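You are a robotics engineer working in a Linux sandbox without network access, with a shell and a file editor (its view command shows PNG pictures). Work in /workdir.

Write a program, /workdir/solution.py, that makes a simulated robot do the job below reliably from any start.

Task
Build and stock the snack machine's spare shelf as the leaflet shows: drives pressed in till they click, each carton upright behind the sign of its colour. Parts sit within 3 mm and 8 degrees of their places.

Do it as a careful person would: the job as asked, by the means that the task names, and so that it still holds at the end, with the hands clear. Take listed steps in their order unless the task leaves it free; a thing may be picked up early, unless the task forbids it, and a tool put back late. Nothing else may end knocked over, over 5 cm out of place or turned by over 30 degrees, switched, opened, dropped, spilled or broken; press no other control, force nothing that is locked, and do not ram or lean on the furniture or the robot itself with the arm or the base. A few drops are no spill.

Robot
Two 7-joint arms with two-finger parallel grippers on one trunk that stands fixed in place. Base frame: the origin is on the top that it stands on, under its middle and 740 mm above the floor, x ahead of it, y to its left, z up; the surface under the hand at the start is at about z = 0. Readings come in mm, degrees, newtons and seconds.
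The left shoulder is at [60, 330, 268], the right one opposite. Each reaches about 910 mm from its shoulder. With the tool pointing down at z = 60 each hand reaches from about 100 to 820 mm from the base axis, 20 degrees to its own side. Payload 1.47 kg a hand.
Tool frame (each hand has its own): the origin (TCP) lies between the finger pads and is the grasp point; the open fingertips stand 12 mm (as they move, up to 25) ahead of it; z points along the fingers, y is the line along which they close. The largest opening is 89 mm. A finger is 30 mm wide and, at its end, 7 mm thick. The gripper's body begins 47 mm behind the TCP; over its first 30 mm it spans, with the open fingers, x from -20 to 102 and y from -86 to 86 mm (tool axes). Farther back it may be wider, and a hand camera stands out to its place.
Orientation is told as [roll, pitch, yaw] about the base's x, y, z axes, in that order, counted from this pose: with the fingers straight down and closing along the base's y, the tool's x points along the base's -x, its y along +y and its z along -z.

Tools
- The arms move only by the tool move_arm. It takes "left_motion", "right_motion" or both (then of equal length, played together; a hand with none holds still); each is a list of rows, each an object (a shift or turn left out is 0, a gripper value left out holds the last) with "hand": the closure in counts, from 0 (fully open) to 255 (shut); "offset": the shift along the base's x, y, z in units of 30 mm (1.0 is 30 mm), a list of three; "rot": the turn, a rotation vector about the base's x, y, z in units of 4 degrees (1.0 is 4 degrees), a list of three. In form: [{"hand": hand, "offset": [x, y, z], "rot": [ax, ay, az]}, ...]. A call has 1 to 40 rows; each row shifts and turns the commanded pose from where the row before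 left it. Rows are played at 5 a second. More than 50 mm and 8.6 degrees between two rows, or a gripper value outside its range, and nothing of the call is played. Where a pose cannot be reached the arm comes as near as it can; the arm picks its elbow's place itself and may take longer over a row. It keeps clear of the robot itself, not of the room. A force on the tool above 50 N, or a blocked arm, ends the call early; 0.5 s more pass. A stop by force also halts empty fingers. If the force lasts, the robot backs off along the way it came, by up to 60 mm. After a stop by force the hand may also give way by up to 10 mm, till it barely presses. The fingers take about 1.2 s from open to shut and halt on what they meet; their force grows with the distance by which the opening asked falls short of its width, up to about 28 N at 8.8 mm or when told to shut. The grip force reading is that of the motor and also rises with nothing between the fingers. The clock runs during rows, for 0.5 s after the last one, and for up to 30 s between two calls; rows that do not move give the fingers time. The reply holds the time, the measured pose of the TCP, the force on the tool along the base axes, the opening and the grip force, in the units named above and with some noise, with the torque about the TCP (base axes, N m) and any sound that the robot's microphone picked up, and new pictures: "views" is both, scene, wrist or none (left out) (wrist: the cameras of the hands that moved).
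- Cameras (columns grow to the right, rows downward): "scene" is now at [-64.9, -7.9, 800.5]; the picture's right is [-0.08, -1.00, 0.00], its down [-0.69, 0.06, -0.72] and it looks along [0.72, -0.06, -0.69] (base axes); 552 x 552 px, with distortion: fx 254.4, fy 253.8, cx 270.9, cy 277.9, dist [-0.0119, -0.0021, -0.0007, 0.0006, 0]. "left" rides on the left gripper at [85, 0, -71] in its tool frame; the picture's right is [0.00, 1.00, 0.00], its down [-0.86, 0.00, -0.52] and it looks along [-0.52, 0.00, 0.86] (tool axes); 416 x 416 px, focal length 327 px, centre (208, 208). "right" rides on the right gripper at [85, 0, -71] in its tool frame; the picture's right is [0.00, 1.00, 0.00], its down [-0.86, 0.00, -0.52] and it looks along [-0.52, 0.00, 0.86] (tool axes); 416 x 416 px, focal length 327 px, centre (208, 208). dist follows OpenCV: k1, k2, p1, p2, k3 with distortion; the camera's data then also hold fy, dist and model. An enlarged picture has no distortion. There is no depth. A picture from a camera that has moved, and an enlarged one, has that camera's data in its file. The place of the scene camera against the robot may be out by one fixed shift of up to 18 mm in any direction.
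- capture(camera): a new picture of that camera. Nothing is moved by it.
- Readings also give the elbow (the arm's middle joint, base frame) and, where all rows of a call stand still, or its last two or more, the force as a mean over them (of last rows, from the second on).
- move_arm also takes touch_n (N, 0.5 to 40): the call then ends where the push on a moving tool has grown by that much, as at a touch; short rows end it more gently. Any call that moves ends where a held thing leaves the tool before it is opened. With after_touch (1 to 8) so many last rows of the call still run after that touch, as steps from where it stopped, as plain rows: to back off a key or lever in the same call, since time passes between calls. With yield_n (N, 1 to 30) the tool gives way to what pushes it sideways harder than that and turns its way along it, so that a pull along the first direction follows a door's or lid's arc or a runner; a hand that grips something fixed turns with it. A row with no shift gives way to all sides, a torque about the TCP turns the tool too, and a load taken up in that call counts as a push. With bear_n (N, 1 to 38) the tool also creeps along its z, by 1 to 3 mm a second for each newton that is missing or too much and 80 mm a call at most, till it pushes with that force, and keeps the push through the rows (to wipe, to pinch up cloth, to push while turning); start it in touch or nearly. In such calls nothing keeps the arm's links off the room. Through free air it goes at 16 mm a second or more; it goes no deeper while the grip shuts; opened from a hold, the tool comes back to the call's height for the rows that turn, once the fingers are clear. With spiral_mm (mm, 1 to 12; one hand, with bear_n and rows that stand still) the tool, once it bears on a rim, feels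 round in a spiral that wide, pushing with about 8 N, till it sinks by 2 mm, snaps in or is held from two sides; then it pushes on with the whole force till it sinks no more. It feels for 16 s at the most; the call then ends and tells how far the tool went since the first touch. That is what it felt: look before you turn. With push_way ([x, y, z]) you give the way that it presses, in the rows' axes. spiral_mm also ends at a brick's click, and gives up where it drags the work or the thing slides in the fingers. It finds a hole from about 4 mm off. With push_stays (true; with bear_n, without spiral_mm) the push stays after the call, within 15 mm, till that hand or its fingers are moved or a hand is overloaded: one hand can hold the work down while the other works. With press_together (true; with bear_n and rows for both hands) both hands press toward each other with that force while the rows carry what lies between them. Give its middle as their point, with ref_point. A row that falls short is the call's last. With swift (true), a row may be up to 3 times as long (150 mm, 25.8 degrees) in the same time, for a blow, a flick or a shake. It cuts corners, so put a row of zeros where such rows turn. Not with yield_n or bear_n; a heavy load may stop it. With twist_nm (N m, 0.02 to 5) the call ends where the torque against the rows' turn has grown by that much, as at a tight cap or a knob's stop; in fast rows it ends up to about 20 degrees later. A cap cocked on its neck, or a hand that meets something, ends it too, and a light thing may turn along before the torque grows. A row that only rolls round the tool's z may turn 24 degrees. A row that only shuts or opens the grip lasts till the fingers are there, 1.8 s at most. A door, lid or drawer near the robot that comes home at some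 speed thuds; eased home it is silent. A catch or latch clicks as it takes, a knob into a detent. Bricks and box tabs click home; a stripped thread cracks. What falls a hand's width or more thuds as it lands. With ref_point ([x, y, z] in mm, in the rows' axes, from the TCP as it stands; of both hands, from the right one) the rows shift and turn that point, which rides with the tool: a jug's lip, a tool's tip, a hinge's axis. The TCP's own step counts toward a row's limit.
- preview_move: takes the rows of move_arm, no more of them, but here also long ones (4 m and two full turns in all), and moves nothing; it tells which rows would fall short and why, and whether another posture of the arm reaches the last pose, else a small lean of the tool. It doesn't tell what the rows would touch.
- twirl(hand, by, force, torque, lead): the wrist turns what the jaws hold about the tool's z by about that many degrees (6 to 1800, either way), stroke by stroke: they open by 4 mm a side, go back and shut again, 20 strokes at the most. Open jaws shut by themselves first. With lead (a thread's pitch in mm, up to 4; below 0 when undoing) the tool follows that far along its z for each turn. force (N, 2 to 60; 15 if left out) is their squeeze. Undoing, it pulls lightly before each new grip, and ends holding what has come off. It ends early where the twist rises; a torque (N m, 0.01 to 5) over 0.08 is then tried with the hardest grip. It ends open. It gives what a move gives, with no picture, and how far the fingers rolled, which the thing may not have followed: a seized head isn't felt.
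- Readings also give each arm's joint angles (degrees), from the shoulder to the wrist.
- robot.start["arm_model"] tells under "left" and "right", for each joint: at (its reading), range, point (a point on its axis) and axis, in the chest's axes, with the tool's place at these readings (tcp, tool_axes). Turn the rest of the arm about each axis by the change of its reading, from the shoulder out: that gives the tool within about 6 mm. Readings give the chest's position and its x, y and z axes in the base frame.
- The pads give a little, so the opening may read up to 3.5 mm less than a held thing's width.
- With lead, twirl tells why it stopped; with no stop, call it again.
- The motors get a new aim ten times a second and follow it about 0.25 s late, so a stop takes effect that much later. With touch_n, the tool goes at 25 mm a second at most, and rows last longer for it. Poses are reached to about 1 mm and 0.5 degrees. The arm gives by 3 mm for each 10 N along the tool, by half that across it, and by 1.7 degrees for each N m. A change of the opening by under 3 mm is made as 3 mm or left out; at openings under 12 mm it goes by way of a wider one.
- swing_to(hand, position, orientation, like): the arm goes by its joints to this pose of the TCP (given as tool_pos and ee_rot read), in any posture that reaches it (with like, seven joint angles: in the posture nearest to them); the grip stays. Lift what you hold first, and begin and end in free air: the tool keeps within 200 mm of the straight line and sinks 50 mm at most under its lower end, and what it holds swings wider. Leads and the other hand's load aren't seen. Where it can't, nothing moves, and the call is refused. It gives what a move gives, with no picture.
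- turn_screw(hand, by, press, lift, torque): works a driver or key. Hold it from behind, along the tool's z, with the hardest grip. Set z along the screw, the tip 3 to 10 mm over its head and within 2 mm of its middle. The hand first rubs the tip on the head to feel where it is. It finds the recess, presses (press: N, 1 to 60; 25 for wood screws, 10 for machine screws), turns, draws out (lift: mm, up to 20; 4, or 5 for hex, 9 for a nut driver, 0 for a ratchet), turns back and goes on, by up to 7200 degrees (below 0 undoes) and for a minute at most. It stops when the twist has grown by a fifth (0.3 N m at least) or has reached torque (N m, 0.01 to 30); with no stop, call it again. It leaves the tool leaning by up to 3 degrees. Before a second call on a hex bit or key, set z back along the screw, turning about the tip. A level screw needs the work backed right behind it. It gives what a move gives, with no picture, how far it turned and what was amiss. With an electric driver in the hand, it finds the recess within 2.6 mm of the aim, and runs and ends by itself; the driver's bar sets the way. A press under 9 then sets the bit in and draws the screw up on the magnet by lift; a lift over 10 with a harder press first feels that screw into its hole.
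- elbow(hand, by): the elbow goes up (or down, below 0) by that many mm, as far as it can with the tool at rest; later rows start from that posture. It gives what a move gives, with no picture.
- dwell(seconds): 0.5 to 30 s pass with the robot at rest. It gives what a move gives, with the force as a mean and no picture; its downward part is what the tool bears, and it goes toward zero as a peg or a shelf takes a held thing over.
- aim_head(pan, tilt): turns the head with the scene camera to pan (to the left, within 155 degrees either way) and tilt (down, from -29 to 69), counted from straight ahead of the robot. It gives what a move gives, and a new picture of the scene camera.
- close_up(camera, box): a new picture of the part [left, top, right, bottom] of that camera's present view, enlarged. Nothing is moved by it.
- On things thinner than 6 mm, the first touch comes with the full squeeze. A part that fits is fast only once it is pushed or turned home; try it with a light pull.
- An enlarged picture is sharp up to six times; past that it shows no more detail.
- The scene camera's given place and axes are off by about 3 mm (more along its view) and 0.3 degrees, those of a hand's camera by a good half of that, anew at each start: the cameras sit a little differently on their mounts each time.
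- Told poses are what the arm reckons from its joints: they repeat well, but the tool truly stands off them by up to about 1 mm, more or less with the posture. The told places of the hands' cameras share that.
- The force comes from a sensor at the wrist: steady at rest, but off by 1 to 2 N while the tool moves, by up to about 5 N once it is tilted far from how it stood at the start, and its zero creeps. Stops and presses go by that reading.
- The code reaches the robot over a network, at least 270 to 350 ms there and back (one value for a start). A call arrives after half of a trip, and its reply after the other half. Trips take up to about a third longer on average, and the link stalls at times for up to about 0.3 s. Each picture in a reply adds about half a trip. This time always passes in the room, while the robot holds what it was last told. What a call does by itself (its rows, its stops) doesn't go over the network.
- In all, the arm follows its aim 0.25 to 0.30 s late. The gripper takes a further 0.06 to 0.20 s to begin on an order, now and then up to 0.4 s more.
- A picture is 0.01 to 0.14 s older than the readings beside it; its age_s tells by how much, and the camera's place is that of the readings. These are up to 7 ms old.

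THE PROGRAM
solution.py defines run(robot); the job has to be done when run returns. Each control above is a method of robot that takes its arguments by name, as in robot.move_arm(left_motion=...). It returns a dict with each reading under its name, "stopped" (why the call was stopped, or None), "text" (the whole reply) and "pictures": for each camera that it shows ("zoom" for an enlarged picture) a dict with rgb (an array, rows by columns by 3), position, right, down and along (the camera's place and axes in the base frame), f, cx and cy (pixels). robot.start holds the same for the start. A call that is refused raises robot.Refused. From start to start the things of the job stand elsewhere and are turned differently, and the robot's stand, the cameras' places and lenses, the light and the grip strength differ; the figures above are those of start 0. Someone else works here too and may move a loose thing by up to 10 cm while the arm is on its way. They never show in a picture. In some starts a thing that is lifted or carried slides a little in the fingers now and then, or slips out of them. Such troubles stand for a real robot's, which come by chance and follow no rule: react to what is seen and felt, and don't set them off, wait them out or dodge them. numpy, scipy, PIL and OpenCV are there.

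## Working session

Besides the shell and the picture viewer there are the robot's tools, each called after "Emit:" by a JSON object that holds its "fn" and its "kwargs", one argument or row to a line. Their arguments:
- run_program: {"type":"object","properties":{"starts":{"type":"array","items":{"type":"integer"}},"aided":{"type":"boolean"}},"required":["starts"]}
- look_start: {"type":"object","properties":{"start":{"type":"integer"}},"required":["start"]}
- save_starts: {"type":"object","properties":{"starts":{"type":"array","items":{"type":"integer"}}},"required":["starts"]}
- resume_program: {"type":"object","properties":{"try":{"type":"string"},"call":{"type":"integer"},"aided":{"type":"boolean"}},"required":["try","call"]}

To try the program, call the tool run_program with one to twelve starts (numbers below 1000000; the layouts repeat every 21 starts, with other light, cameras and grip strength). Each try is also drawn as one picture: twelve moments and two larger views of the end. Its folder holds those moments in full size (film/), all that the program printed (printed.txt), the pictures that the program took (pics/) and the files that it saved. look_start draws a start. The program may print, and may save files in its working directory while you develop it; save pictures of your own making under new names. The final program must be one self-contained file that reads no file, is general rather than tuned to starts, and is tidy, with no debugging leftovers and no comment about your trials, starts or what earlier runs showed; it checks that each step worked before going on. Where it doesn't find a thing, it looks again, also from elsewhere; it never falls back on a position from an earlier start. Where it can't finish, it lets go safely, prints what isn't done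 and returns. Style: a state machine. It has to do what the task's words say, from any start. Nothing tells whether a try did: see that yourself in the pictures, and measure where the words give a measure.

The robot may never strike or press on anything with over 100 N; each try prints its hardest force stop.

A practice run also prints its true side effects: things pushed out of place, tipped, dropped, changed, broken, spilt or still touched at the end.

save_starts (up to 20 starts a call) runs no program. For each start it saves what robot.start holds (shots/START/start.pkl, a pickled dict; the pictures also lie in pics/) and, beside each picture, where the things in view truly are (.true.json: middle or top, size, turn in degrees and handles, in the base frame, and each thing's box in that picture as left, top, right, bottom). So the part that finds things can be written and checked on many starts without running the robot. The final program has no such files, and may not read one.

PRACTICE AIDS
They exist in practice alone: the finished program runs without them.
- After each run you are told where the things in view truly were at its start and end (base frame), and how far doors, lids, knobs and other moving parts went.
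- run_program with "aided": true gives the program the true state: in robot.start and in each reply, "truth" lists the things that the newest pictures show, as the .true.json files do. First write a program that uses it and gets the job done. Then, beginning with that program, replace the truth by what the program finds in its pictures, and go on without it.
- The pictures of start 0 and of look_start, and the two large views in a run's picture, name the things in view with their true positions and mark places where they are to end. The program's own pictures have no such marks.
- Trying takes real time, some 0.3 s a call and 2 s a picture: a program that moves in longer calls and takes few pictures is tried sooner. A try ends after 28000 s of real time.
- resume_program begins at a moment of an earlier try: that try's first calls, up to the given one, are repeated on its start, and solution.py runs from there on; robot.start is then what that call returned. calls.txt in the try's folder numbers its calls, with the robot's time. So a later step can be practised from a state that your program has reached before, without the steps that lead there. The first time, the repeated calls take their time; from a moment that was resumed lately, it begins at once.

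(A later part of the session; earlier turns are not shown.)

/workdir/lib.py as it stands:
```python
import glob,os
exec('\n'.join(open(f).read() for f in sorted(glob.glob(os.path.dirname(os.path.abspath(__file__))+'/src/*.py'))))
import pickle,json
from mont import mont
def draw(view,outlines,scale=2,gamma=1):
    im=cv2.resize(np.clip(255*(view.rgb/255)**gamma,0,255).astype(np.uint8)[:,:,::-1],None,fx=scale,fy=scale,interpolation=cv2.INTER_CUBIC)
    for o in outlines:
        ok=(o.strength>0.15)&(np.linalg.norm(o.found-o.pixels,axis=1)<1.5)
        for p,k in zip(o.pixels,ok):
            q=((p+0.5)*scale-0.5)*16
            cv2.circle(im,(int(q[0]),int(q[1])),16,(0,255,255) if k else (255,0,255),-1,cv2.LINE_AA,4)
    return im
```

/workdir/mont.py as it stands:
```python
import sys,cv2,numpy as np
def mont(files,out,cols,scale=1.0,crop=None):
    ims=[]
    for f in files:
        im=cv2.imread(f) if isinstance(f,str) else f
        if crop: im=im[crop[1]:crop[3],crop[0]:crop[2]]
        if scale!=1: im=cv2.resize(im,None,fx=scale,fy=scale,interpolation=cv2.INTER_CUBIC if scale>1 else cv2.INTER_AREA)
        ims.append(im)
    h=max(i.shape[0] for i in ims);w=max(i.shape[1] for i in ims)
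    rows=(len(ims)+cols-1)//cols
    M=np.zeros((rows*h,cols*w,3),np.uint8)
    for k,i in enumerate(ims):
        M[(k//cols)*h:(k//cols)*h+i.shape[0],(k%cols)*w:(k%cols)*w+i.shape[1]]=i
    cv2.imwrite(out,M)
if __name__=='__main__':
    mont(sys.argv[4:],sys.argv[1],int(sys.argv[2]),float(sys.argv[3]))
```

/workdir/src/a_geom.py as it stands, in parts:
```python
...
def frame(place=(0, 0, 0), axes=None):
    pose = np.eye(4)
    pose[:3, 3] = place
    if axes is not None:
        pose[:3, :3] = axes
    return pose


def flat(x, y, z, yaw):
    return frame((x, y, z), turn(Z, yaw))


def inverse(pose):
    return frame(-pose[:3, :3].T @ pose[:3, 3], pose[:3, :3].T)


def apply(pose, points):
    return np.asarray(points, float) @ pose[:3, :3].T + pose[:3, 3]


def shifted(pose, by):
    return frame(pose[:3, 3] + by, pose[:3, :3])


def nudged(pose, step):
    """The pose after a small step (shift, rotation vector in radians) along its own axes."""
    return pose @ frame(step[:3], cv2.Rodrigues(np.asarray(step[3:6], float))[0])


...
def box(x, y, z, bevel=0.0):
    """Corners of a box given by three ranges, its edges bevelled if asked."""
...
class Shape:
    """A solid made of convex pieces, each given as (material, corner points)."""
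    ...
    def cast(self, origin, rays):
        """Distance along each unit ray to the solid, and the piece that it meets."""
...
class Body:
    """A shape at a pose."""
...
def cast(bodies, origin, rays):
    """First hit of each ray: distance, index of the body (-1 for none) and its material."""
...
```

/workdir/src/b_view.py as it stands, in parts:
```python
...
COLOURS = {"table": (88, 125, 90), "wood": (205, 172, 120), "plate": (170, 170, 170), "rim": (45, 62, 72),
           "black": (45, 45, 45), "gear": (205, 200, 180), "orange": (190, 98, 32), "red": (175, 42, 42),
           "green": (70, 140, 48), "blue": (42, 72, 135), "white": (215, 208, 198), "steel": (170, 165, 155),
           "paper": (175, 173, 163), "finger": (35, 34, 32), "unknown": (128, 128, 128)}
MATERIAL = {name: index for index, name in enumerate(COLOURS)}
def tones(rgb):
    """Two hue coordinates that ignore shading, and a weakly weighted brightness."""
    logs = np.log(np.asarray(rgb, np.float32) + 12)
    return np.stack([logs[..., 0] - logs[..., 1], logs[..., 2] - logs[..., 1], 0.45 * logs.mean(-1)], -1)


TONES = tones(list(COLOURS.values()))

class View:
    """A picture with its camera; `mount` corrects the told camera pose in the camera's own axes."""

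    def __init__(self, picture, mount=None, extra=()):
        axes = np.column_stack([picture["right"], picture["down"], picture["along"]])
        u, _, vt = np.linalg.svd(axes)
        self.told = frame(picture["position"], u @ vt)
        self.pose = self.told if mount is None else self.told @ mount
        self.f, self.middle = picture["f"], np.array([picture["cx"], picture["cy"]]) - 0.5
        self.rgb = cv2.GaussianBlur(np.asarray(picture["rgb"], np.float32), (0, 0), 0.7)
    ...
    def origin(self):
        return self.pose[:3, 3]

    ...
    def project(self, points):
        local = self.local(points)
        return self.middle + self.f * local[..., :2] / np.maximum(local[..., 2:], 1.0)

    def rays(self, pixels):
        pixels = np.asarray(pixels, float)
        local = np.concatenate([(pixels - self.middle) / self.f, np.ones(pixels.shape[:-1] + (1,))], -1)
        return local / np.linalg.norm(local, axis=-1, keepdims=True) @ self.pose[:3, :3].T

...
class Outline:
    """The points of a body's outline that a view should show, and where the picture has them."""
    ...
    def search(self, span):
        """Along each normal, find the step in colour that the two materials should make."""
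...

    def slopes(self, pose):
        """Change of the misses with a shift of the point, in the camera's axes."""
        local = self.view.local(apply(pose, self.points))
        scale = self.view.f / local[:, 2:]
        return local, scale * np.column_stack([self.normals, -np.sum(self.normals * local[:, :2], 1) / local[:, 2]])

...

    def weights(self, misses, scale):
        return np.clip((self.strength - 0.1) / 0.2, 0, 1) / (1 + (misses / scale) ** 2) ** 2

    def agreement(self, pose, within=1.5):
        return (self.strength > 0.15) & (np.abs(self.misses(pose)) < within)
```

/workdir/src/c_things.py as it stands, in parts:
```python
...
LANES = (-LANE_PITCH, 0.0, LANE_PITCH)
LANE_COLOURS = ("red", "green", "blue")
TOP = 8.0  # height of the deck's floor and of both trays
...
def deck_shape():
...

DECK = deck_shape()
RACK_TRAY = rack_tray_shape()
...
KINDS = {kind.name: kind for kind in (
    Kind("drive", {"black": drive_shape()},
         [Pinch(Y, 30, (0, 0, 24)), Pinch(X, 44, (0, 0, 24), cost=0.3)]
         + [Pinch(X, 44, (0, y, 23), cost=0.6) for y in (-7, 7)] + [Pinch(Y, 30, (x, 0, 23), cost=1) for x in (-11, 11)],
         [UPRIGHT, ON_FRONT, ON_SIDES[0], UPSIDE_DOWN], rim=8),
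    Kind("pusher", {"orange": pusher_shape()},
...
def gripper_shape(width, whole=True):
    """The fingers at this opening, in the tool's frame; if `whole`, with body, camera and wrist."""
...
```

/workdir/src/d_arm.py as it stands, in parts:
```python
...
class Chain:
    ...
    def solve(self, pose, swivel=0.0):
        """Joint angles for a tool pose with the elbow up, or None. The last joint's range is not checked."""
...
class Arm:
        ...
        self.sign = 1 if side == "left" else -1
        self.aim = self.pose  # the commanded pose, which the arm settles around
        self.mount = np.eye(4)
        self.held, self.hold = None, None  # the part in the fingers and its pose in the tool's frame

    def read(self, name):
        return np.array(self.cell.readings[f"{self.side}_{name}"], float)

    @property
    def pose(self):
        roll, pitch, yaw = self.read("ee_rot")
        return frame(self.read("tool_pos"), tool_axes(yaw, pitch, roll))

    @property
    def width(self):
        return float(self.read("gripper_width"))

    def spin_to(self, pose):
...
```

View /workdir/v/a.png

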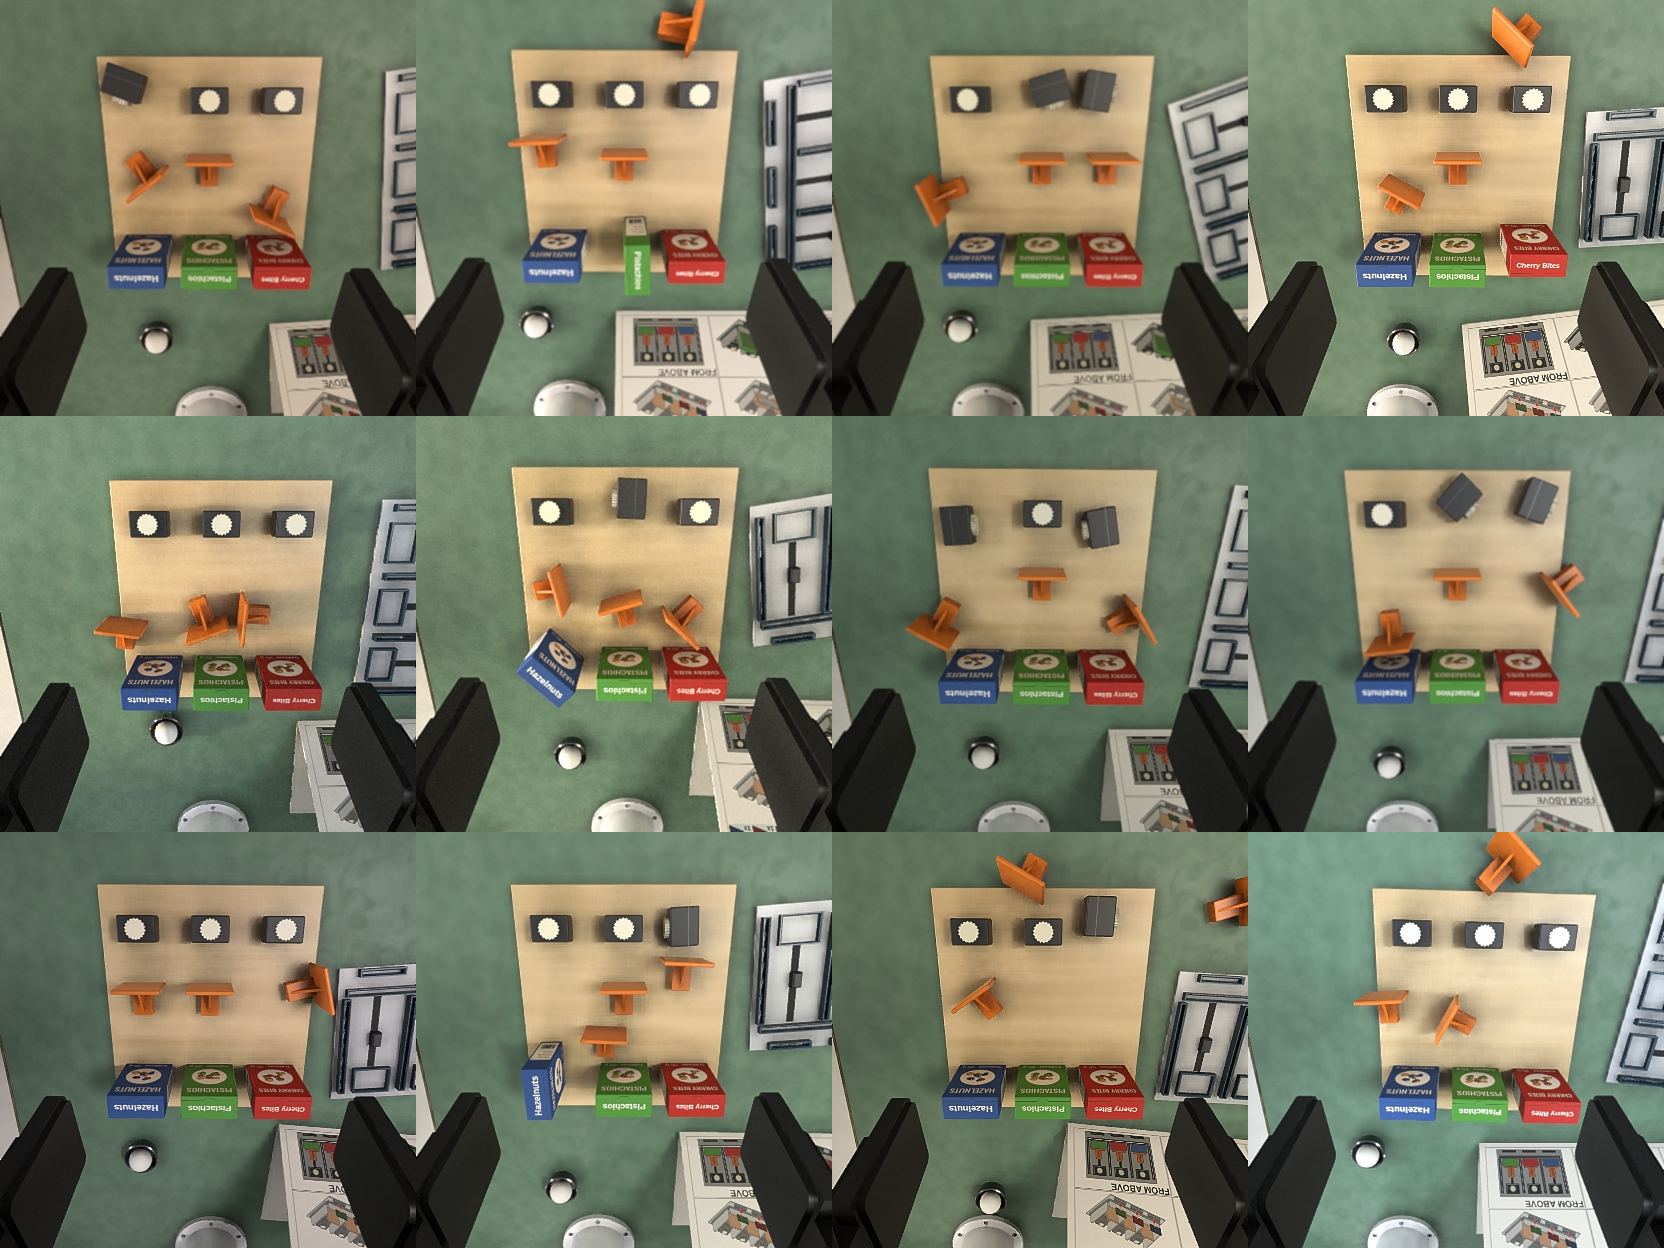

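```bash
cd /workdir && cat > data.py <<'E'
from lib import *
STARTS=[1,2,3,4,5,6,7,8,9,10,11,12,13,14,15,18]
def load(s): return pickle.load(open(sorted(glob.glob(f'/workdir/runs/00[89]_start{s}/data.pkl'))[-1],'rb'))
E
cat > t3.py <<'E'
from data import *
D=load(1); print(D['truth'][0], D['LA'].keys(), D['s0']['rgb'].shape)
for s in STARTS[:9]:
    D=load(s); line=f'{s:2d} '
    for k in ('s0','s2','LA','LB','leaf','L1','RA','R1'):
        rgb=cv2.blur(np.array(D[k]['rgb'],np.float32),(3,3)); t=tones(rgb)
        c=TONES[0][:2]
        for i in range(3):
            m=(np.linalg.norm(t[...,:2]-c,axis=-1)<0.17)&(rgb[...,1]>50); c=np.median(t[m][:,:2],0)
        line+=' %s(%3d %3d %3d)'%(k,*np.median(rgb[m],0))
    print(line)
E
python t3.py
```

```text
{'name': 'snack shelf deck', 'centre': [502.0, 7.0, 10.0], 'size': [275.0, 190.0, 19.0], 'yaw': 9.0, 'tilt': 0, 'foot_top_z': [0.0, 19.0]} dict_keys(['position', 'right', 'down', 'along', 'f', 'cx', 'cy', 'age_s', 'rgb', 'left']) (552, 552, 3)
 1  s0( 95 114  91) s2( 96 114  92) LA( 96 111  87) LB( 97 112  88) leaf( 95 110  86) L1( 95 110  86) RA(101 128 104) R1( 92 113  93)
 2  s0( 97 123 105) s2( 98 122 105) LA(102 127 108) LB(104 130 110) leaf( 97 121 103) L1(109 137 117) RA(103 134 117) R1( 79 102  89)
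 3  s0( 99 122 100) s2(100 122 101) LA(110 130 106) LB(108 129 104) leaf( 96 115  94) L1(103 124 101) RA(110 137 115) R1( 98 120 100)
numpy/_core/fromnumeric.py:3860: RuntimeWarning: Mean of empty slice.
  return _methods._mean(a, axis=axis, dtype=dtype,
numpy/_core/_methods.py:136: RuntimeWarning: invalid value encountered in divide
  ret = um.true_divide(
Traceback (most recent call last):
  File "/workdir/t3.py", line 10, in <module>
    line+=' %s(%3d %3d %3d)'%(k,*np.median(rgb[m],0))
          ~~~~~~~~~~~~~~~~~~^~~~~~~~~~~~~~~~~~~~~~~~~
ValueError: cannot convert float NaN to integer
```

```bash
cd /workdir && cat > t3.py <<'E'
from data import *
N=np.array([100,124,102.])
def table(rgb):
    t=tones(rgb); c=tones(N)[:2]
    for r in (0.16,0.1,0.08):
        m=(np.linalg.norm(t[...,:2]-c,axis=-1)<r)&(rgb[...,1]>60); c=np.median(t[m][:,:2],0)
    return np.median(rgb[m],0)
if __name__=='__main__':
  for s in STARTS:
    D=load(s); line=f'{s:2d} '
    for k in ('s0','LA','LB','leaf','L1','RA','R1'):
        rgb=cv2.blur(np.array(D[k]['rgb'],np.float32),(3,3))
        line+=' %s(%3d %3d %3d)'%(k,*table(rgb))
    print(line)
E
python t3.py
```

```text
 1  s0( 95 114  91) LA( 96 111  87) LB( 97 112  88) leaf( 95 110  86) L1( 95 111  87) RA(102 128 105) R1( 92 114  93)
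 2  s0( 97 123 105) LA(102 128 108) LB(104 131 111) leaf( 97 121 103) L1(110 138 117) RA(103 134 118) R1( 79 103  89)
 3  s0( 99 122 100) LA(110 131 106) LB(109 129 105) leaf( 96 116  94) L1(103 124 101) RA(110 138 115) R1( 98 121 101)
 4  s0( 98 117  92) LA( 96 115  89) LB( 98 117  91) leaf( 92 111  86) L1(107 128 100) RA(119 133 101) R1( 90  98  74)
 5  s0(110 136 106) LA(107 127  99) LB(118 139 109) leaf(100 119  93) L1(109 131 103) RA(120 146 117) R1( 98 118  92)
 6  s0(102 118  95) LA(107 130 104) LB(110 133 107) leaf( 86 107  90) L1( 79  99  86) RA( 86 108  92) R1( 86 104  87)
 7  s0(100 121  94) LA(132 158 124) LB(113 135 105) leaf(114 136 107) L1(124 149 116) RA(106 131 103) R1( 93 112  88)
 8  s0(100 130 106) LA( 92 115  92) LB( 87 109  87) leaf( 84 105  83) L1(105 129 103) RA(132 158 129) R1(105 127 101)
 9  s0(104 131 110) LA(101 128 108) LB( 98 123 104) leaf( 94 119 100) L1( 98 123 103) RA(102 128 108) R1(103 129 108)
10  s0( 85 107  93) LA( 94 114  97) LB( 86 105  90) leaf( 84 101  87) L1( 99 120 102) RA( 96 124 107) R1( 84 106  92)
11  s0( 91 121 101) LA(122 149 123) LB(105 130 106) leaf(107 133 108) L1(106 131 106) RA(128 163 132) R1(111 141 114)
12  s0(118 143 111) LA(103 125 100) LB(109 132 106) leaf( 89 108  87) L1(107 130 105) RA(110 133 107) R1( 86 103  82)
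13  s0(101 122  95) LA( 99 118  92) LB( 95 113  88) leaf( 84 100  78) L1( 98 115  90) RA(108 125  97) R1(103 115  90)
14  s0(108 138 117) LA(110 136 113) LB(118 145 122) leaf(120 147 124) L1(115 141 119) RA(142 178 143) R1(110 139 109)
15  s0(112 133 107) LA(105 119  91) LB( 97 109  84) leaf( 89 100  77) L1(100 111  84) RA(131 159 125) R1( 98 118  93)
18  s0( 97 127 109) LA(113 146 128) LB(116 149 132) leaf(105 135 119) L1(111 145 127) RA(119 153 133) R1( 98 126 109)
```

```bash
cd /workdir && cat > t4.py <<'E'
from data import *
from t3 import table,N
import collections
def bodies(D):
    B=[]; seen=set()
    for t in D['truth']:
        n=t['name']; c=np.array(t['centre'])
        if t['tilt']>2: continue
        if 'deck' in n: B.append(Body(DECK,flat(c[0],c[1],0,t['yaw']))); continue
        k=KINDS[n.split()[-1]]; col=n.split()[0] if n.split()[0] in k.shapes else list(k.shapes)[0]
        sh=k.shapes[col]; B.append(Body(sh,flat(c[0],c[1],c[2]-sh.high[2]/2,t['yaw'])))
        if 'guard' in n: B.append(Body(RACK_TRAY,flat(490,c[1],0,0))); B.append(Body(Shape([('wood',box((-120,120),(-100,100),(0,8)))]),flat(480,c[1]+610,0,0)))
    return B
S=collections.defaultdict(list)
for s in STARTS:
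    D=load(s); B=bodies(D)
    for k in ('LA','LB','L1','RA','R1'):
        v=View(D[k]); g=N/table(v.rgb); side='left' if k[0]=='L' else 'right'
        px=np.stack(np.meshgrid(np.arange(0,416,2),np.arange(0,416,2)),-1).reshape(-1,2)
        r,met,mat=cast(B+[Body(gripper_shape(D[k][side][1],False),D[k][side][0])],v.origin,v.rays(px)); mat=mat.reshape(208,208)
        rgb=v.rgb[::2,::2]*g
        for n,i in MATERIAL.items():
            m=cv2.erode((mat==i).astype(np.uint8),np.ones((3,3)))>0
            if m.sum()>5: S[n].append(rgb[m][np.random.randint(0,m.sum(),150)])
        t=tones(rgb); m=np.linalg.norm(t[...,:2]-tones(N)[:2],axis=-1)<0.15; m&=mat<0; S['table'].append(rgb[m][np.random.randint(0,m.sum(),150)])
im=np.full((900,1800,3),255,np.uint8)
for n in S:
    a=np.vstack(S[n]); t=tones(a)
    print(n,np.median(a,0).round(),'tone',np.median(t,0).round(2),'q',np.percentile(t,[15,85],axis=0).T.round(2).tolist())
    col=np.median(a,0)[::-1].tolist()
    for p in t[::2]:
        cv2.circle(im,(int(350+p[0]*330),int(450-p[1]*330)),1,col,-1)
        cv2.circle(im,(int(1250+p[0]*330),int(900-(p[2]-1.3)*650)),1,col,-1)
cv2.imwrite('v/a.png',im)
E
python t4.py
```

```text
Traceback (most recent call last):
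  File "/workdir/t4.py", line 18, in <module>
    v=View(D[k]); g=N/table(v.rgb); side='left' if k[0]=='L' else 'right'
  File "<string>", line 237, in __init__
ValueError: setting an array element with a sequence. The requested array has an inhomogeneous shape after 1 dimensions. The detected shape was (2,) + inhomogeneous part.
```

View /workdir/v/a.png

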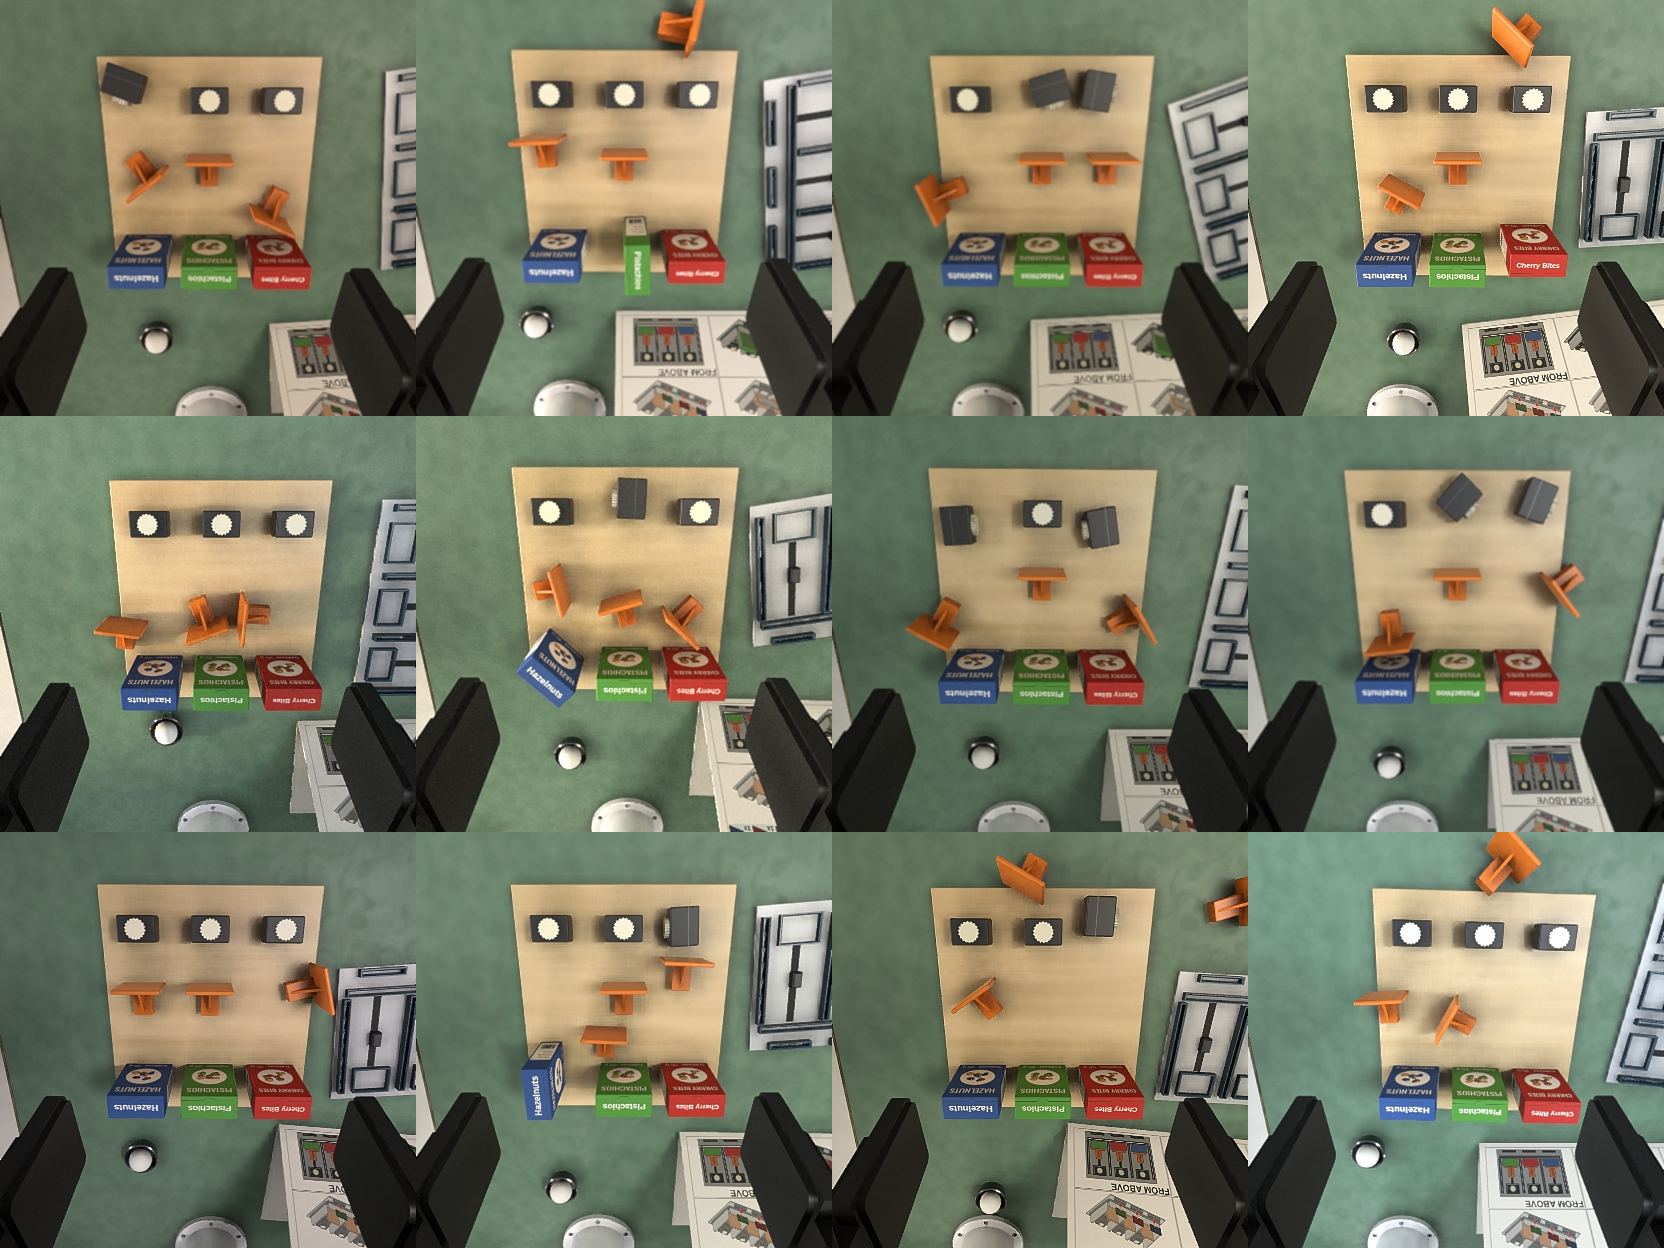

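```bash
cd /workdir && cat > data.py <<'E'
from lib import *
STARTS=[1,2,3,4,5,6,7,8,9,10,11,12,13,14,15,18]
def load(s):
    D=pickle.load(open(sorted(glob.glob(f'/workdir/runs/00[89]_start{s}/data.pkl'))[-1],'rb'))
    for k,p in D.items():
        if k!='truth':
            p['arms']={'left':p['left'],'right':p['right']}; p['right']=np.cross(p['down'],p['along'])
    return D
E
sed -i "s/D\[k\]\[side\]/D[k]['arms'][side]/g" t4.py; python t4.py
```

```text
wood [190. 168. 129.] tone [ 0.11 -0.25  2.32] q [[0.09, 0.13], [-0.28, -0.21], [2.15, 2.39]]
black [59. 58. 56.] tone [ 0.   -0.02  1.91] q [[-0.01, 0.03], [-0.05, -0.0], [1.79, 2.05]]
gear [231. 232. 211.] tone [ 0.   -0.09  2.46] q [[-0.02, 0.03], [-0.11, -0.05], [2.43, 2.48]]
orange [154.  85.  38.] tone [ 0.54 -0.67  2.04] q [[0.45, 0.61], [-0.84, -0.5], [1.87, 2.15]]
red [135.  67.  55.] tone [ 0.55 -0.17  2.05] q [[0.16, 0.99], [-0.28, -0.09], [1.87, 2.18]]
green [ 91. 123.  67.] tone [-0.2  -0.55  2.1 ] q [[-0.46, 0.01], [-0.73, -0.28], [1.94, 2.2]]
blue [76. 88. 99.] tone [-0.04  0.1   2.08] q [[-0.29, 0.08], [-0.09, 0.4], [1.91, 2.2]]
finger [35. 35. 32.] tone [ 0.   -0.07  1.72] q [[-0.02, 0.03], [-0.11, -0.04], [1.62, 1.82]]
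table [100. 124. 102.] tone [-0.19 -0.17  2.15] q [[-0.21, -0.17], [-0.19, -0.16], [2.08, 2.19]]
plate [168. 170. 168.] tone [-0.01 -0.01  2.34] q [[-0.02, 0.0], [-0.02, -0.0], [2.21, 2.42]]
rim [51. 61. 66.] tone [-0.14  0.06  1.92] q [[-0.21, -0.06], [0.02, 0.1], [1.69, 2.11]]
white [172. 161. 138.] tone [ 0.06 -0.13  2.31] q [[0.01, 0.1], [-0.19, -0.02], [2.18, 2.45]]
steel [111. 114.  91.] tone [ 0.11 -0.25  2.14] q [[-0.16, 0.13], [-0.28, -0.17], [2.02, 2.34]]
```

View /workdir/v/a.png

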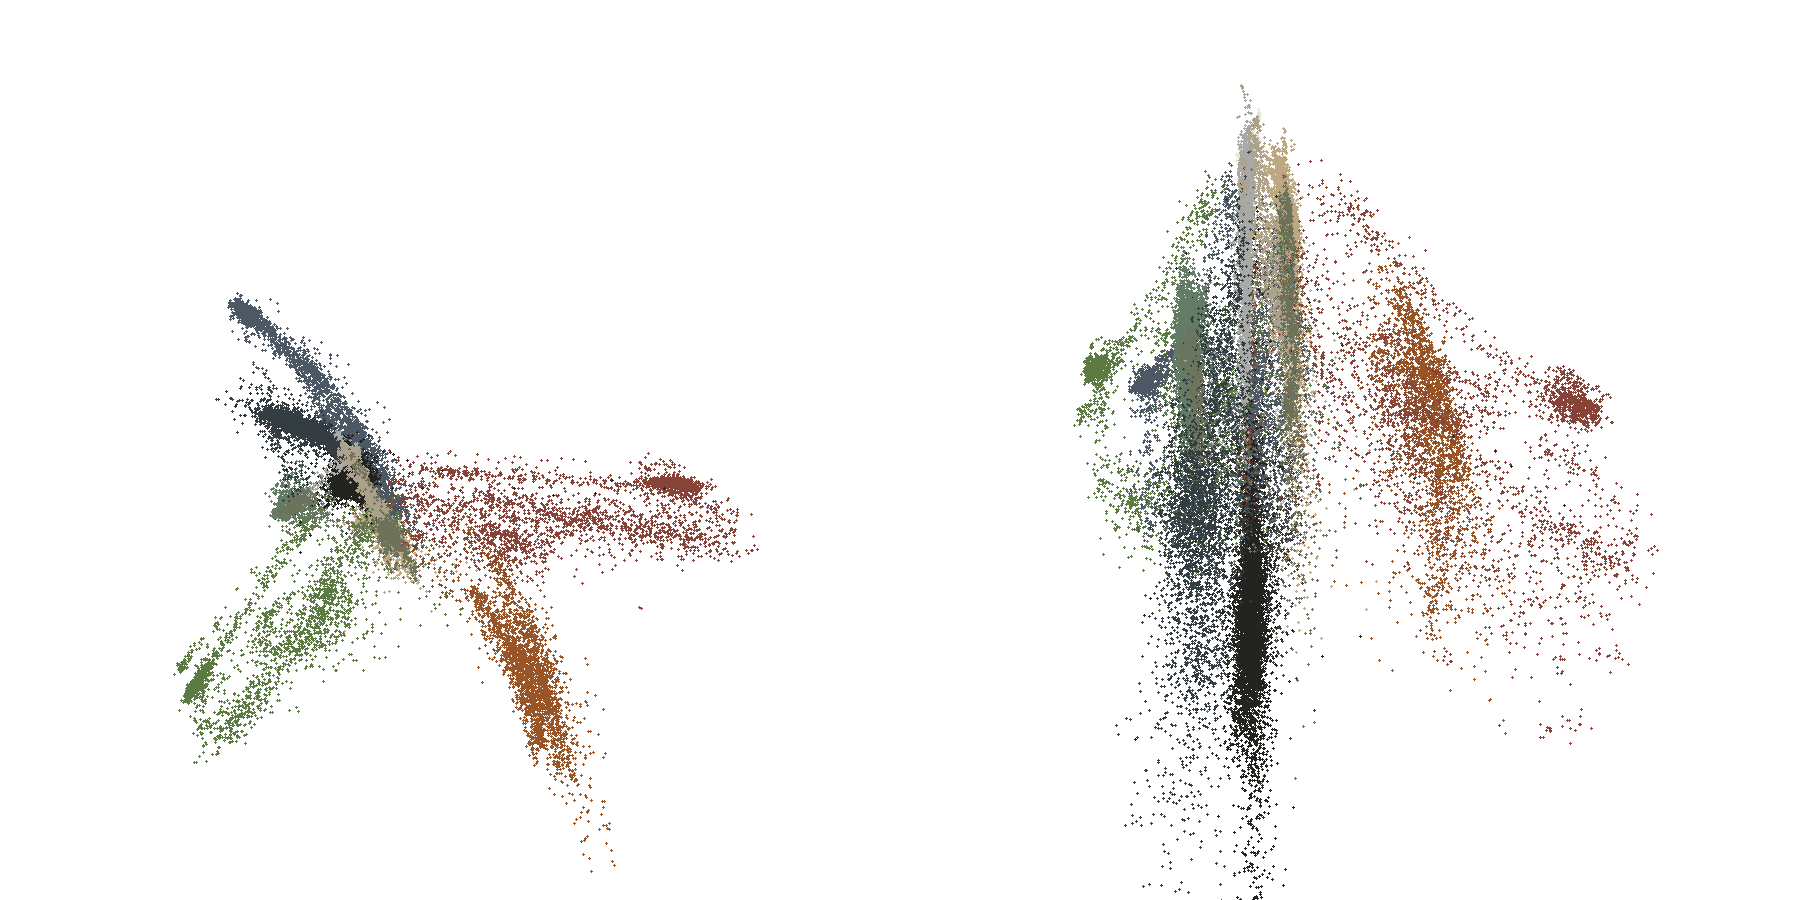

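```bash
cd /workdir && python - <<'E'
s=open('src/b_view.py').read()
a=s.index('COLOURS = '); b=s.index('class View')
s=s[:a]+'''COLOURS = {"table": (100, 124, 102), "wood": (190, 168, 129), "plate": (168, 170, 168), "rim": (48, 61, 68),
           "black": (59, 58, 56), "gear": (220, 220, 200), "orange": (154, 85, 38), "red": (150, 50, 45),
           "green": (75, 125, 58), "blue": (58, 80, 122), "white": (205, 200, 190), "steel": (165, 162, 152),
           "paper": (190, 190, 184), "finger": (35, 35, 32), "unknown": (128, 128, 128)}
MATERIAL = {name: index for index, name in enumerate(COLOURS)}
LABELS = ("other", "table", "wood", "orange", "red", "green", "blue", "rim", "dark", "light", "hidden")

# How much a pixel with each label speaks for or against a material.
SUPPORT = {"wood": {"wood": 1, "table": -1, "light": -0.3, "rim": -0.5},
           "plate": {"light": 1, "table": -1, "wood": -1, "rim": -0.3, "dark": -0.5},
           "rim": {"rim": 1, "dark": 0.7, "light": -0.3, "table": -1, "wood": -1},
           "black": {"dark": 1, "rim": 0.2, "light": -0.5, "table": -1, "wood": -1},
           "gear": {"light": 2, "dark": -1, "table": -1, "wood": -0.3},
           "white": {"light": 1, "table": -1, "wood": -0.3, "rim": -0.5, "dark": -0.5},
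           "steel": {"light": 1, "other": 0.5, "table": -0.3, "wood": -0.1, "rim": -0.3},
           "paper": {"light": 1, "other": 0.5, "table": -1, "wood": -1},
           "orange": {"orange": 1, "table": -1, "wood": -1, "light": -0.7, "rim": -0.5, "dark": -0.2}}
SUPPORT.update({colour: {colour: 1, "table": -1, "wood": -0.7, "rim": -0.3} for colour in ("red", "green", "blue")})
SUPPORT = {name: np.float32([values.get(label, 0) for label in LABELS]) for name, values in SUPPORT.items()}


def tones(rgb):
    """Two hue coordinates that ignore shading, and a weakly weighted brightness."""
    logs = np.log(np.asarray(rgb, np.float32) + 12)
    return np.stack([logs[..., 0] - logs[..., 1], logs[..., 2] - logs[..., 1], 0.45 * logs.mean(-1)], -1)


TONES = tones(list(COLOURS.values()))


def label_colours(rgb):
    """The index in LABELS of each pixel's colour."""
    warm, cold, bright = np.moveaxis(tones(rgb), -1, 0)
    hue, depth = np.degrees(np.arctan2(cold, warm)), np.hypot(warm, cold)
    rules = {"red": (hue > -30) & (hue < 10) & (depth > 0.35),
             "orange": (hue > -68) & (hue < -30) & (depth > 0.5),
             "green": (hue > -145) & (hue < -92) & (cold < -0.36),
             "blue": (hue > 100) & (hue < 140) & (depth > 0.17),
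             "table": (np.hypot(warm + 0.19, cold + 0.18) < 0.11) & (bright > 1.75),
             "rim": (hue > 140) & (depth > 0.09) & (bright < 2.2),
             "wood": (hue > -85) & (hue < -50) & (depth > 0.17) & (bright > 2.0),
             "dark": (depth < 0.22) & (bright < 2.1),
             "light": (depth < 0.17) & (bright > 2.15)}
    return np.select(list(rules.values()), [LABELS.index(name) for name in rules], 0).astype(np.uint8)


class Camera:
    """What is known of one camera: how it sits on its mount, and its colour cast."""

    def __init__(self):
        self.mount, self.gain = np.eye(4), np.ones(3, np.float32)

    def balance(self, rgb):
        """The picture in true colours, judged by the green of the table where enough of it shows."""
        coarse = cv2.resize(rgb, None, fx=0.25, fy=0.25, interpolation=cv2.INTER_AREA).reshape(-1, 3)
        hues, centre = tones(coarse * self.gain)[:, :2], TONES[0, :2]
        for radius in (0.16, 0.1, 0.08):
            green = (np.linalg.norm(hues - centre, axis=1) < radius) & (coarse[:, 1] > 60)
            if green.mean() < 0.04:
                return rgb * self.gain
            centre = np.median(hues[green], axis=0)
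        self.gain = np.float32(COLOURS["table"]) / np.percentile(coarse[green], 55, axis=0).astype(np.float32)
        return rgb * self.gain


'''+s[b:]
a=s.index('    """A picture with its camera;'); b=s.index('    @property\n    def origin')
s=s[:a]+'''    """A picture with its camera's pose. `extra` are bodies that were in sight only then, such as fingers."""

    def __init__(self, picture, camera, extra=()):
        axes = np.column_stack([picture["right"], picture["down"], picture["along"]])
        u, _, vt = np.linalg.svd(axes)
        self.camera, self.told = camera, frame(picture["position"], u @ vt)
        self.f, self.middle = picture["f"], np.array([picture["cx"], picture["cy"]]) - 0.5
        self.rgb = camera.balance(cv2.GaussianBlur(np.asarray(picture["rgb"], np.float32), (0, 0), 0.7))
        self.size = np.array(self.rgb.shape[1::-1])
        self.extra = list(extra)
        self._labels = None

    @property
    def pose(self):
        return self.told @ self.camera.mount

    @property
    def labels(self):
        if self._labels is None:
            self._labels = label_colours(self.rgb)
        return self._labels

    def cover(self, bodies, grow=0):
        """Mask of the pixels that these bodies take up."""
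        mask = np.zeros(self.rgb.shape[:2], np.uint8)
        for body in bodies:
            for corners in body.shape.corners:
                points = apply(body.pose, corners)
                if self.local(points)[:, 2].max() > 5:
                    paint(mask, np.clip(self.project(points), -4000, 4000), 1)
        return (cv2.dilate(mask, np.ones((2 * grow + 1,) * 2, np.uint8)) if grow else mask) > 0

'''+s[b:]
s=s.replace('class Camera:','''def paint(canvas, points, value):
    """Fill the convex hull of these points."""
    cv2.fillConvexPoly(canvas, cv2.convexHull(np.int32(np.round(points * 8))), value, shift=3)


class Camera:''')
a=s.index('    def slopes(self, pose)'); b=s.index('    def weights')
s=s[:a]+'''    def slopes(self, pose, about):
        """Change of the misses with a small shift and turn of the body, given in the frame `about`."""
        world = apply(pose, self.points)
        local = self.view.local(world)
        slope = np.column_stack([self.normals, -np.sum(self.normals * local[:, :2], 1) / local[:, 2]])
        slope = slope * self.view.f / local[:, 2:] @ self.view.pose[:3, :3].T @ about[:3, :3]
        return np.hstack([slope, np.cross(apply(inverse(about), world), slope)])

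'''+s[b:]
open('src/b_view.py','w').write(s)
E
cat > src/c2_find.py <<'E'

# ---------------------------------------------------------------- finding and fitting

def spread(x, y, z, roll, pitch, yaw):
    """Standard deviations of a pose, from mm and degrees."""
    return np.array([x, y, z, *np.radians([roll, pitch, yaw])])


LYING_FLAT = spread(20, 20, 0.02, 0.005, 0.005, 10)
LYING_ANYHOW = spread(20, 20, 4, 10, 10, 15)
IN_FINGERS = spread(4, 0.4, 4, 0.5, 5, 0.5)
ON_MOUNT = spread(2.5, 2.5, 4, 0.4, 0.4, 0.4)
ON_HEAD = spread(15, 15, 15, 0.4, 0.4, 0.4)


def difference(pose, other, about):
    """The shift and turn, in the frame `about`, that take `other` to `pose`."""
    step = inverse(about) @ pose @ inverse(other) @ about
    return np.concatenate([step[:3, 3], cv2.Rodrigues(step[:3, :3])[0][:, 0]])


def adjust(unknowns, outlines, scale):
    """Move bodies and camera mounts so that the outlines meet the edges that were found for them.

    Each unknown is (body or camera, the pose it is expected at, frame of its spread, its spread).
    """
    size = 6 * len(unknowns)
    for _ in range(5):
        matrix, vector = np.zeros((size, size)), np.zeros(size)
        for body, outline in outlines:
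            misses = outline.misses(body.pose)
            slopes = np.zeros((len(misses), size))
            for index, (thing, _, about, _) in enumerate(unknowns):
                if thing is body:
                    slopes[:, 6 * index:6 * index + 6] = outline.slopes(body.pose, about)
                elif thing is outline.view.camera:
                    slopes[:, 6 * index:6 * index + 6] = -outline.slopes(body.pose, outline.view.told)
            weighted = slopes.T * outline.weights(misses, scale) / max(1.0, len(misses) / 60)
            matrix += weighted @ slopes
            vector += weighted @ misses
        for index, (thing, expected, about, deviation) in enumerate(unknowns):
            rows = np.arange(6 * index, 6 * index + 6)
            matrix[rows, rows] += deviation ** -2
            vector[rows] += difference(thing.mount if isinstance(thing, Camera) else thing.pose, expected, about) / deviation ** 2
        for step, (thing, _, about, _) in zip(-np.linalg.solve(matrix, vector).reshape(-1, 6), unknowns):
            if isinstance(thing, Camera):
                thing.mount = nudged(about, step) @ thing.mount
            else:
                thing.pose = nudged(about, step) @ inverse(about) @ thing.pose


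def fit(body, views, others, deviation, about=None, spans=(6, 4, 2.5), cameras=()):
    """Refine a body's pose on the edges in these views; gives the share of its outline that was found."""
    about = frame(body.centre) if about is None else about
    unknowns = [(body, body.pose, about, deviation)] + [(camera, np.eye(4), np.eye(4), loose) for camera, loose in cameras]
    spacing = 6 if body.shape.radius > 140 else 3
    for span in spans:
        outlines = [Outline(view, body, others, spacing).search(span) for view in views]
        adjust(unknowns, [(body, outline) for outline in outlines], span / 2.5)
    found = np.concatenate([outline.agreement(body.pose) for outline in outlines])
    return float(found.sum()) / max(len(found), 20)


def resting(shape, axes, x, y, level):
    """The pose of a shape that lies with these axes on this level, its middle over (x, y)."""
    middle = axes @ shape.centre
    return frame((x - middle[0], y - middle[1], level - (shape.vertices @ axes[2]).min()), axes)


def open_labels(view, known):
    """A view's labels, less the floor and what known bodies account for."""
    labels = view.labels.copy()
    labels[view.cover(view.extra, grow=6) | view.cover(known, grow=1) | ~view.cover([TABLE])] = LABELS.index("hidden")
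    return labels


def shadow_of(shape, pose, eye, level, corner, size, grain):
    """The materials of a shape, as the eye sees them against a level plane."""
    canvas = np.zeros((size, size), np.uint8)
    pieces = [apply(pose, corners) for corners in shape.corners]
    order = range(len(pieces)) if len(pieces) > 5 else np.argsort([-np.linalg.norm(p.mean(0) - eye) for p in pieces])
    for index in order:
        rays = pieces[index] - eye
        spots = eye[:2] + rays[:, :2] * (level - eye[2]) / np.minimum(rays[:, 2:], -1)
        paint(canvas, np.clip((spots - corner) / grain, -2000, 2000), MATERIAL[shape.materials[index]] + 1)
    return canvas


def matches(shape, attitudes, sights, seed, reach, grain):
    """For each attitude, the place within reach of the seed where the shape suits the labels best.

    Sights are pairs of a view and its labels. Gives (area in mm2 that speaks for it, pose), best first.
    """
    steps = np.round(np.broadcast_to(reach, 2) / grain).astype(int)
    poses = [resting(shape, axes, *seed) for axes in attitudes]
    scores = np.zeros((len(poses), 2 * steps[1] + 1, 2 * steps[0] + 1), np.float32)
    for view, labels in sights:
        middle = np.mean([apply(pose, shape.centre) for pose in poses], axis=0)
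        rays = np.vstack([apply(pose, shape.vertices) for pose in poses[::3]]) - view.origin
        spots = view.origin[:2] + rays[:, :2] * (middle[2] - view.origin[2]) / np.minimum(rays[:, 2:], -1)
        half = math.ceil(min(np.abs(spots - middle[:2]).max(), 3 * shape.radius) / grain) + 1
        grid = np.stack(np.meshgrid(*[middle[k] + grain * np.arange(-half - steps[k], half + steps[k] + 1) for k in (0, 1)],
                                    middle[2:]), -1)[:, :, 0]
        pixels = np.float32(view.project(grid))
        evidence = {name: cv2.remap(cv2.blur(SUPPORT[name][labels], (2, 2)), pixels[..., 0] + 0.5, pixels[..., 1] + 0.5,
                                    cv2.INTER_LINEAR) for name in set(shape.materials)}
        for score, pose in zip(scores, poses):
            canvas = shadow_of(shape, pose, view.origin, middle[2], middle[:2] - half * grain, 2 * half + 1, grain)
            for name, values in evidence.items():
                score += cv2.matchTemplate(values, np.float32(canvas == MATERIAL[name] + 1), cv2.TM_CCORR)
    found = []
    for score, pose in zip(scores, poses):
        row, column = np.unravel_index(np.argmax(score), score.shape)
        found.append((float(score[row, column]) * grain ** 2, shifted(pose, (*((column, row) - steps) * grain, 0))))
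    return sorted(found, key=lambda match: -match[0])


def support_for(body, sights):
    """The area (mm2) of a body's silhouettes that the labels speak for, and their whole area in sight."""
    score = area = 0.0
    for view, labels in sights:
        canvas = np.zeros(labels.shape, np.uint8)
        pieces = [apply(body.pose, corners) for corners in body.shape.corners]
        for index in np.argsort([-np.linalg.norm(piece.mean(0) - view.origin) for piece in pieces]):
            paint(canvas, np.clip(view.project(pieces[index]), -4000, 4000), index + 1)
        pixel = (view.local(body.centre)[2] / view.f) ** 2
        for index, name in enumerate(body.shape.materials):
            under = labels[(canvas == index + 1) & (labels != LABELS.index("hidden"))]
            score, area = score + pixel * SUPPORT[name][under].sum(), area + pixel * len(under)
    return score, area
E
cat >> src/c_things.py <<'E'
E
python - <<'E'
s=open('/workdir/src/c_things.py').read()
s=s.replace('DECK = deck_shape()','TABLE = Body(Shape([("table", box((-150, 712), (-750, 750), (-20, 0)))]), np.eye(4), "table")\nDECK = deck_shape()')
open('/workdir/src/c_things.py','w').write(s)
E
mv src/c2_find.py src/d_find.py; mv src/d_arm.py src/e_arm.py
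cat >> data.py <<'E'
def views(D):
    C={'L':Camera(),'R':Camera(),'s':Camera()}; C['l']=C['L']; V={}
    for k,p in D.items():
        if k in('truth','scene'): continue
        side={'L':'left','l':'left','R':'right'}.get(k[0])
        V[k]=View(p,C[k[0]],[Body(gripper_shape(p['arms'][side][1],False),p['arms'][side][0])] if side else [])
    return C,V
def truth(D,name): return [t for t in D['truth'] if name in t['name']]
LC=np.uint8([(255,0,255),(90,120,90),(130,170,200),(0,120,255),(0,0,220),(0,220,0),(255,60,0),(120,100,0),(20,20,20),(255,255,255),(128,128,128)])
E
cat > t5.py <<'E'
from data import *
ims=[]
for s in (2,14,6):
    D=load(s); C,V=views(D)
    for k in ('s1','LA','L1','RA'):
        ims.append(cv2.resize(LC[open_labels(V[k],[])],(416,416),interpolation=cv2.INTER_NEAREST))
mont(ims,'v/a.png',4)
E
python t5.py
```

```text
(no output)
```

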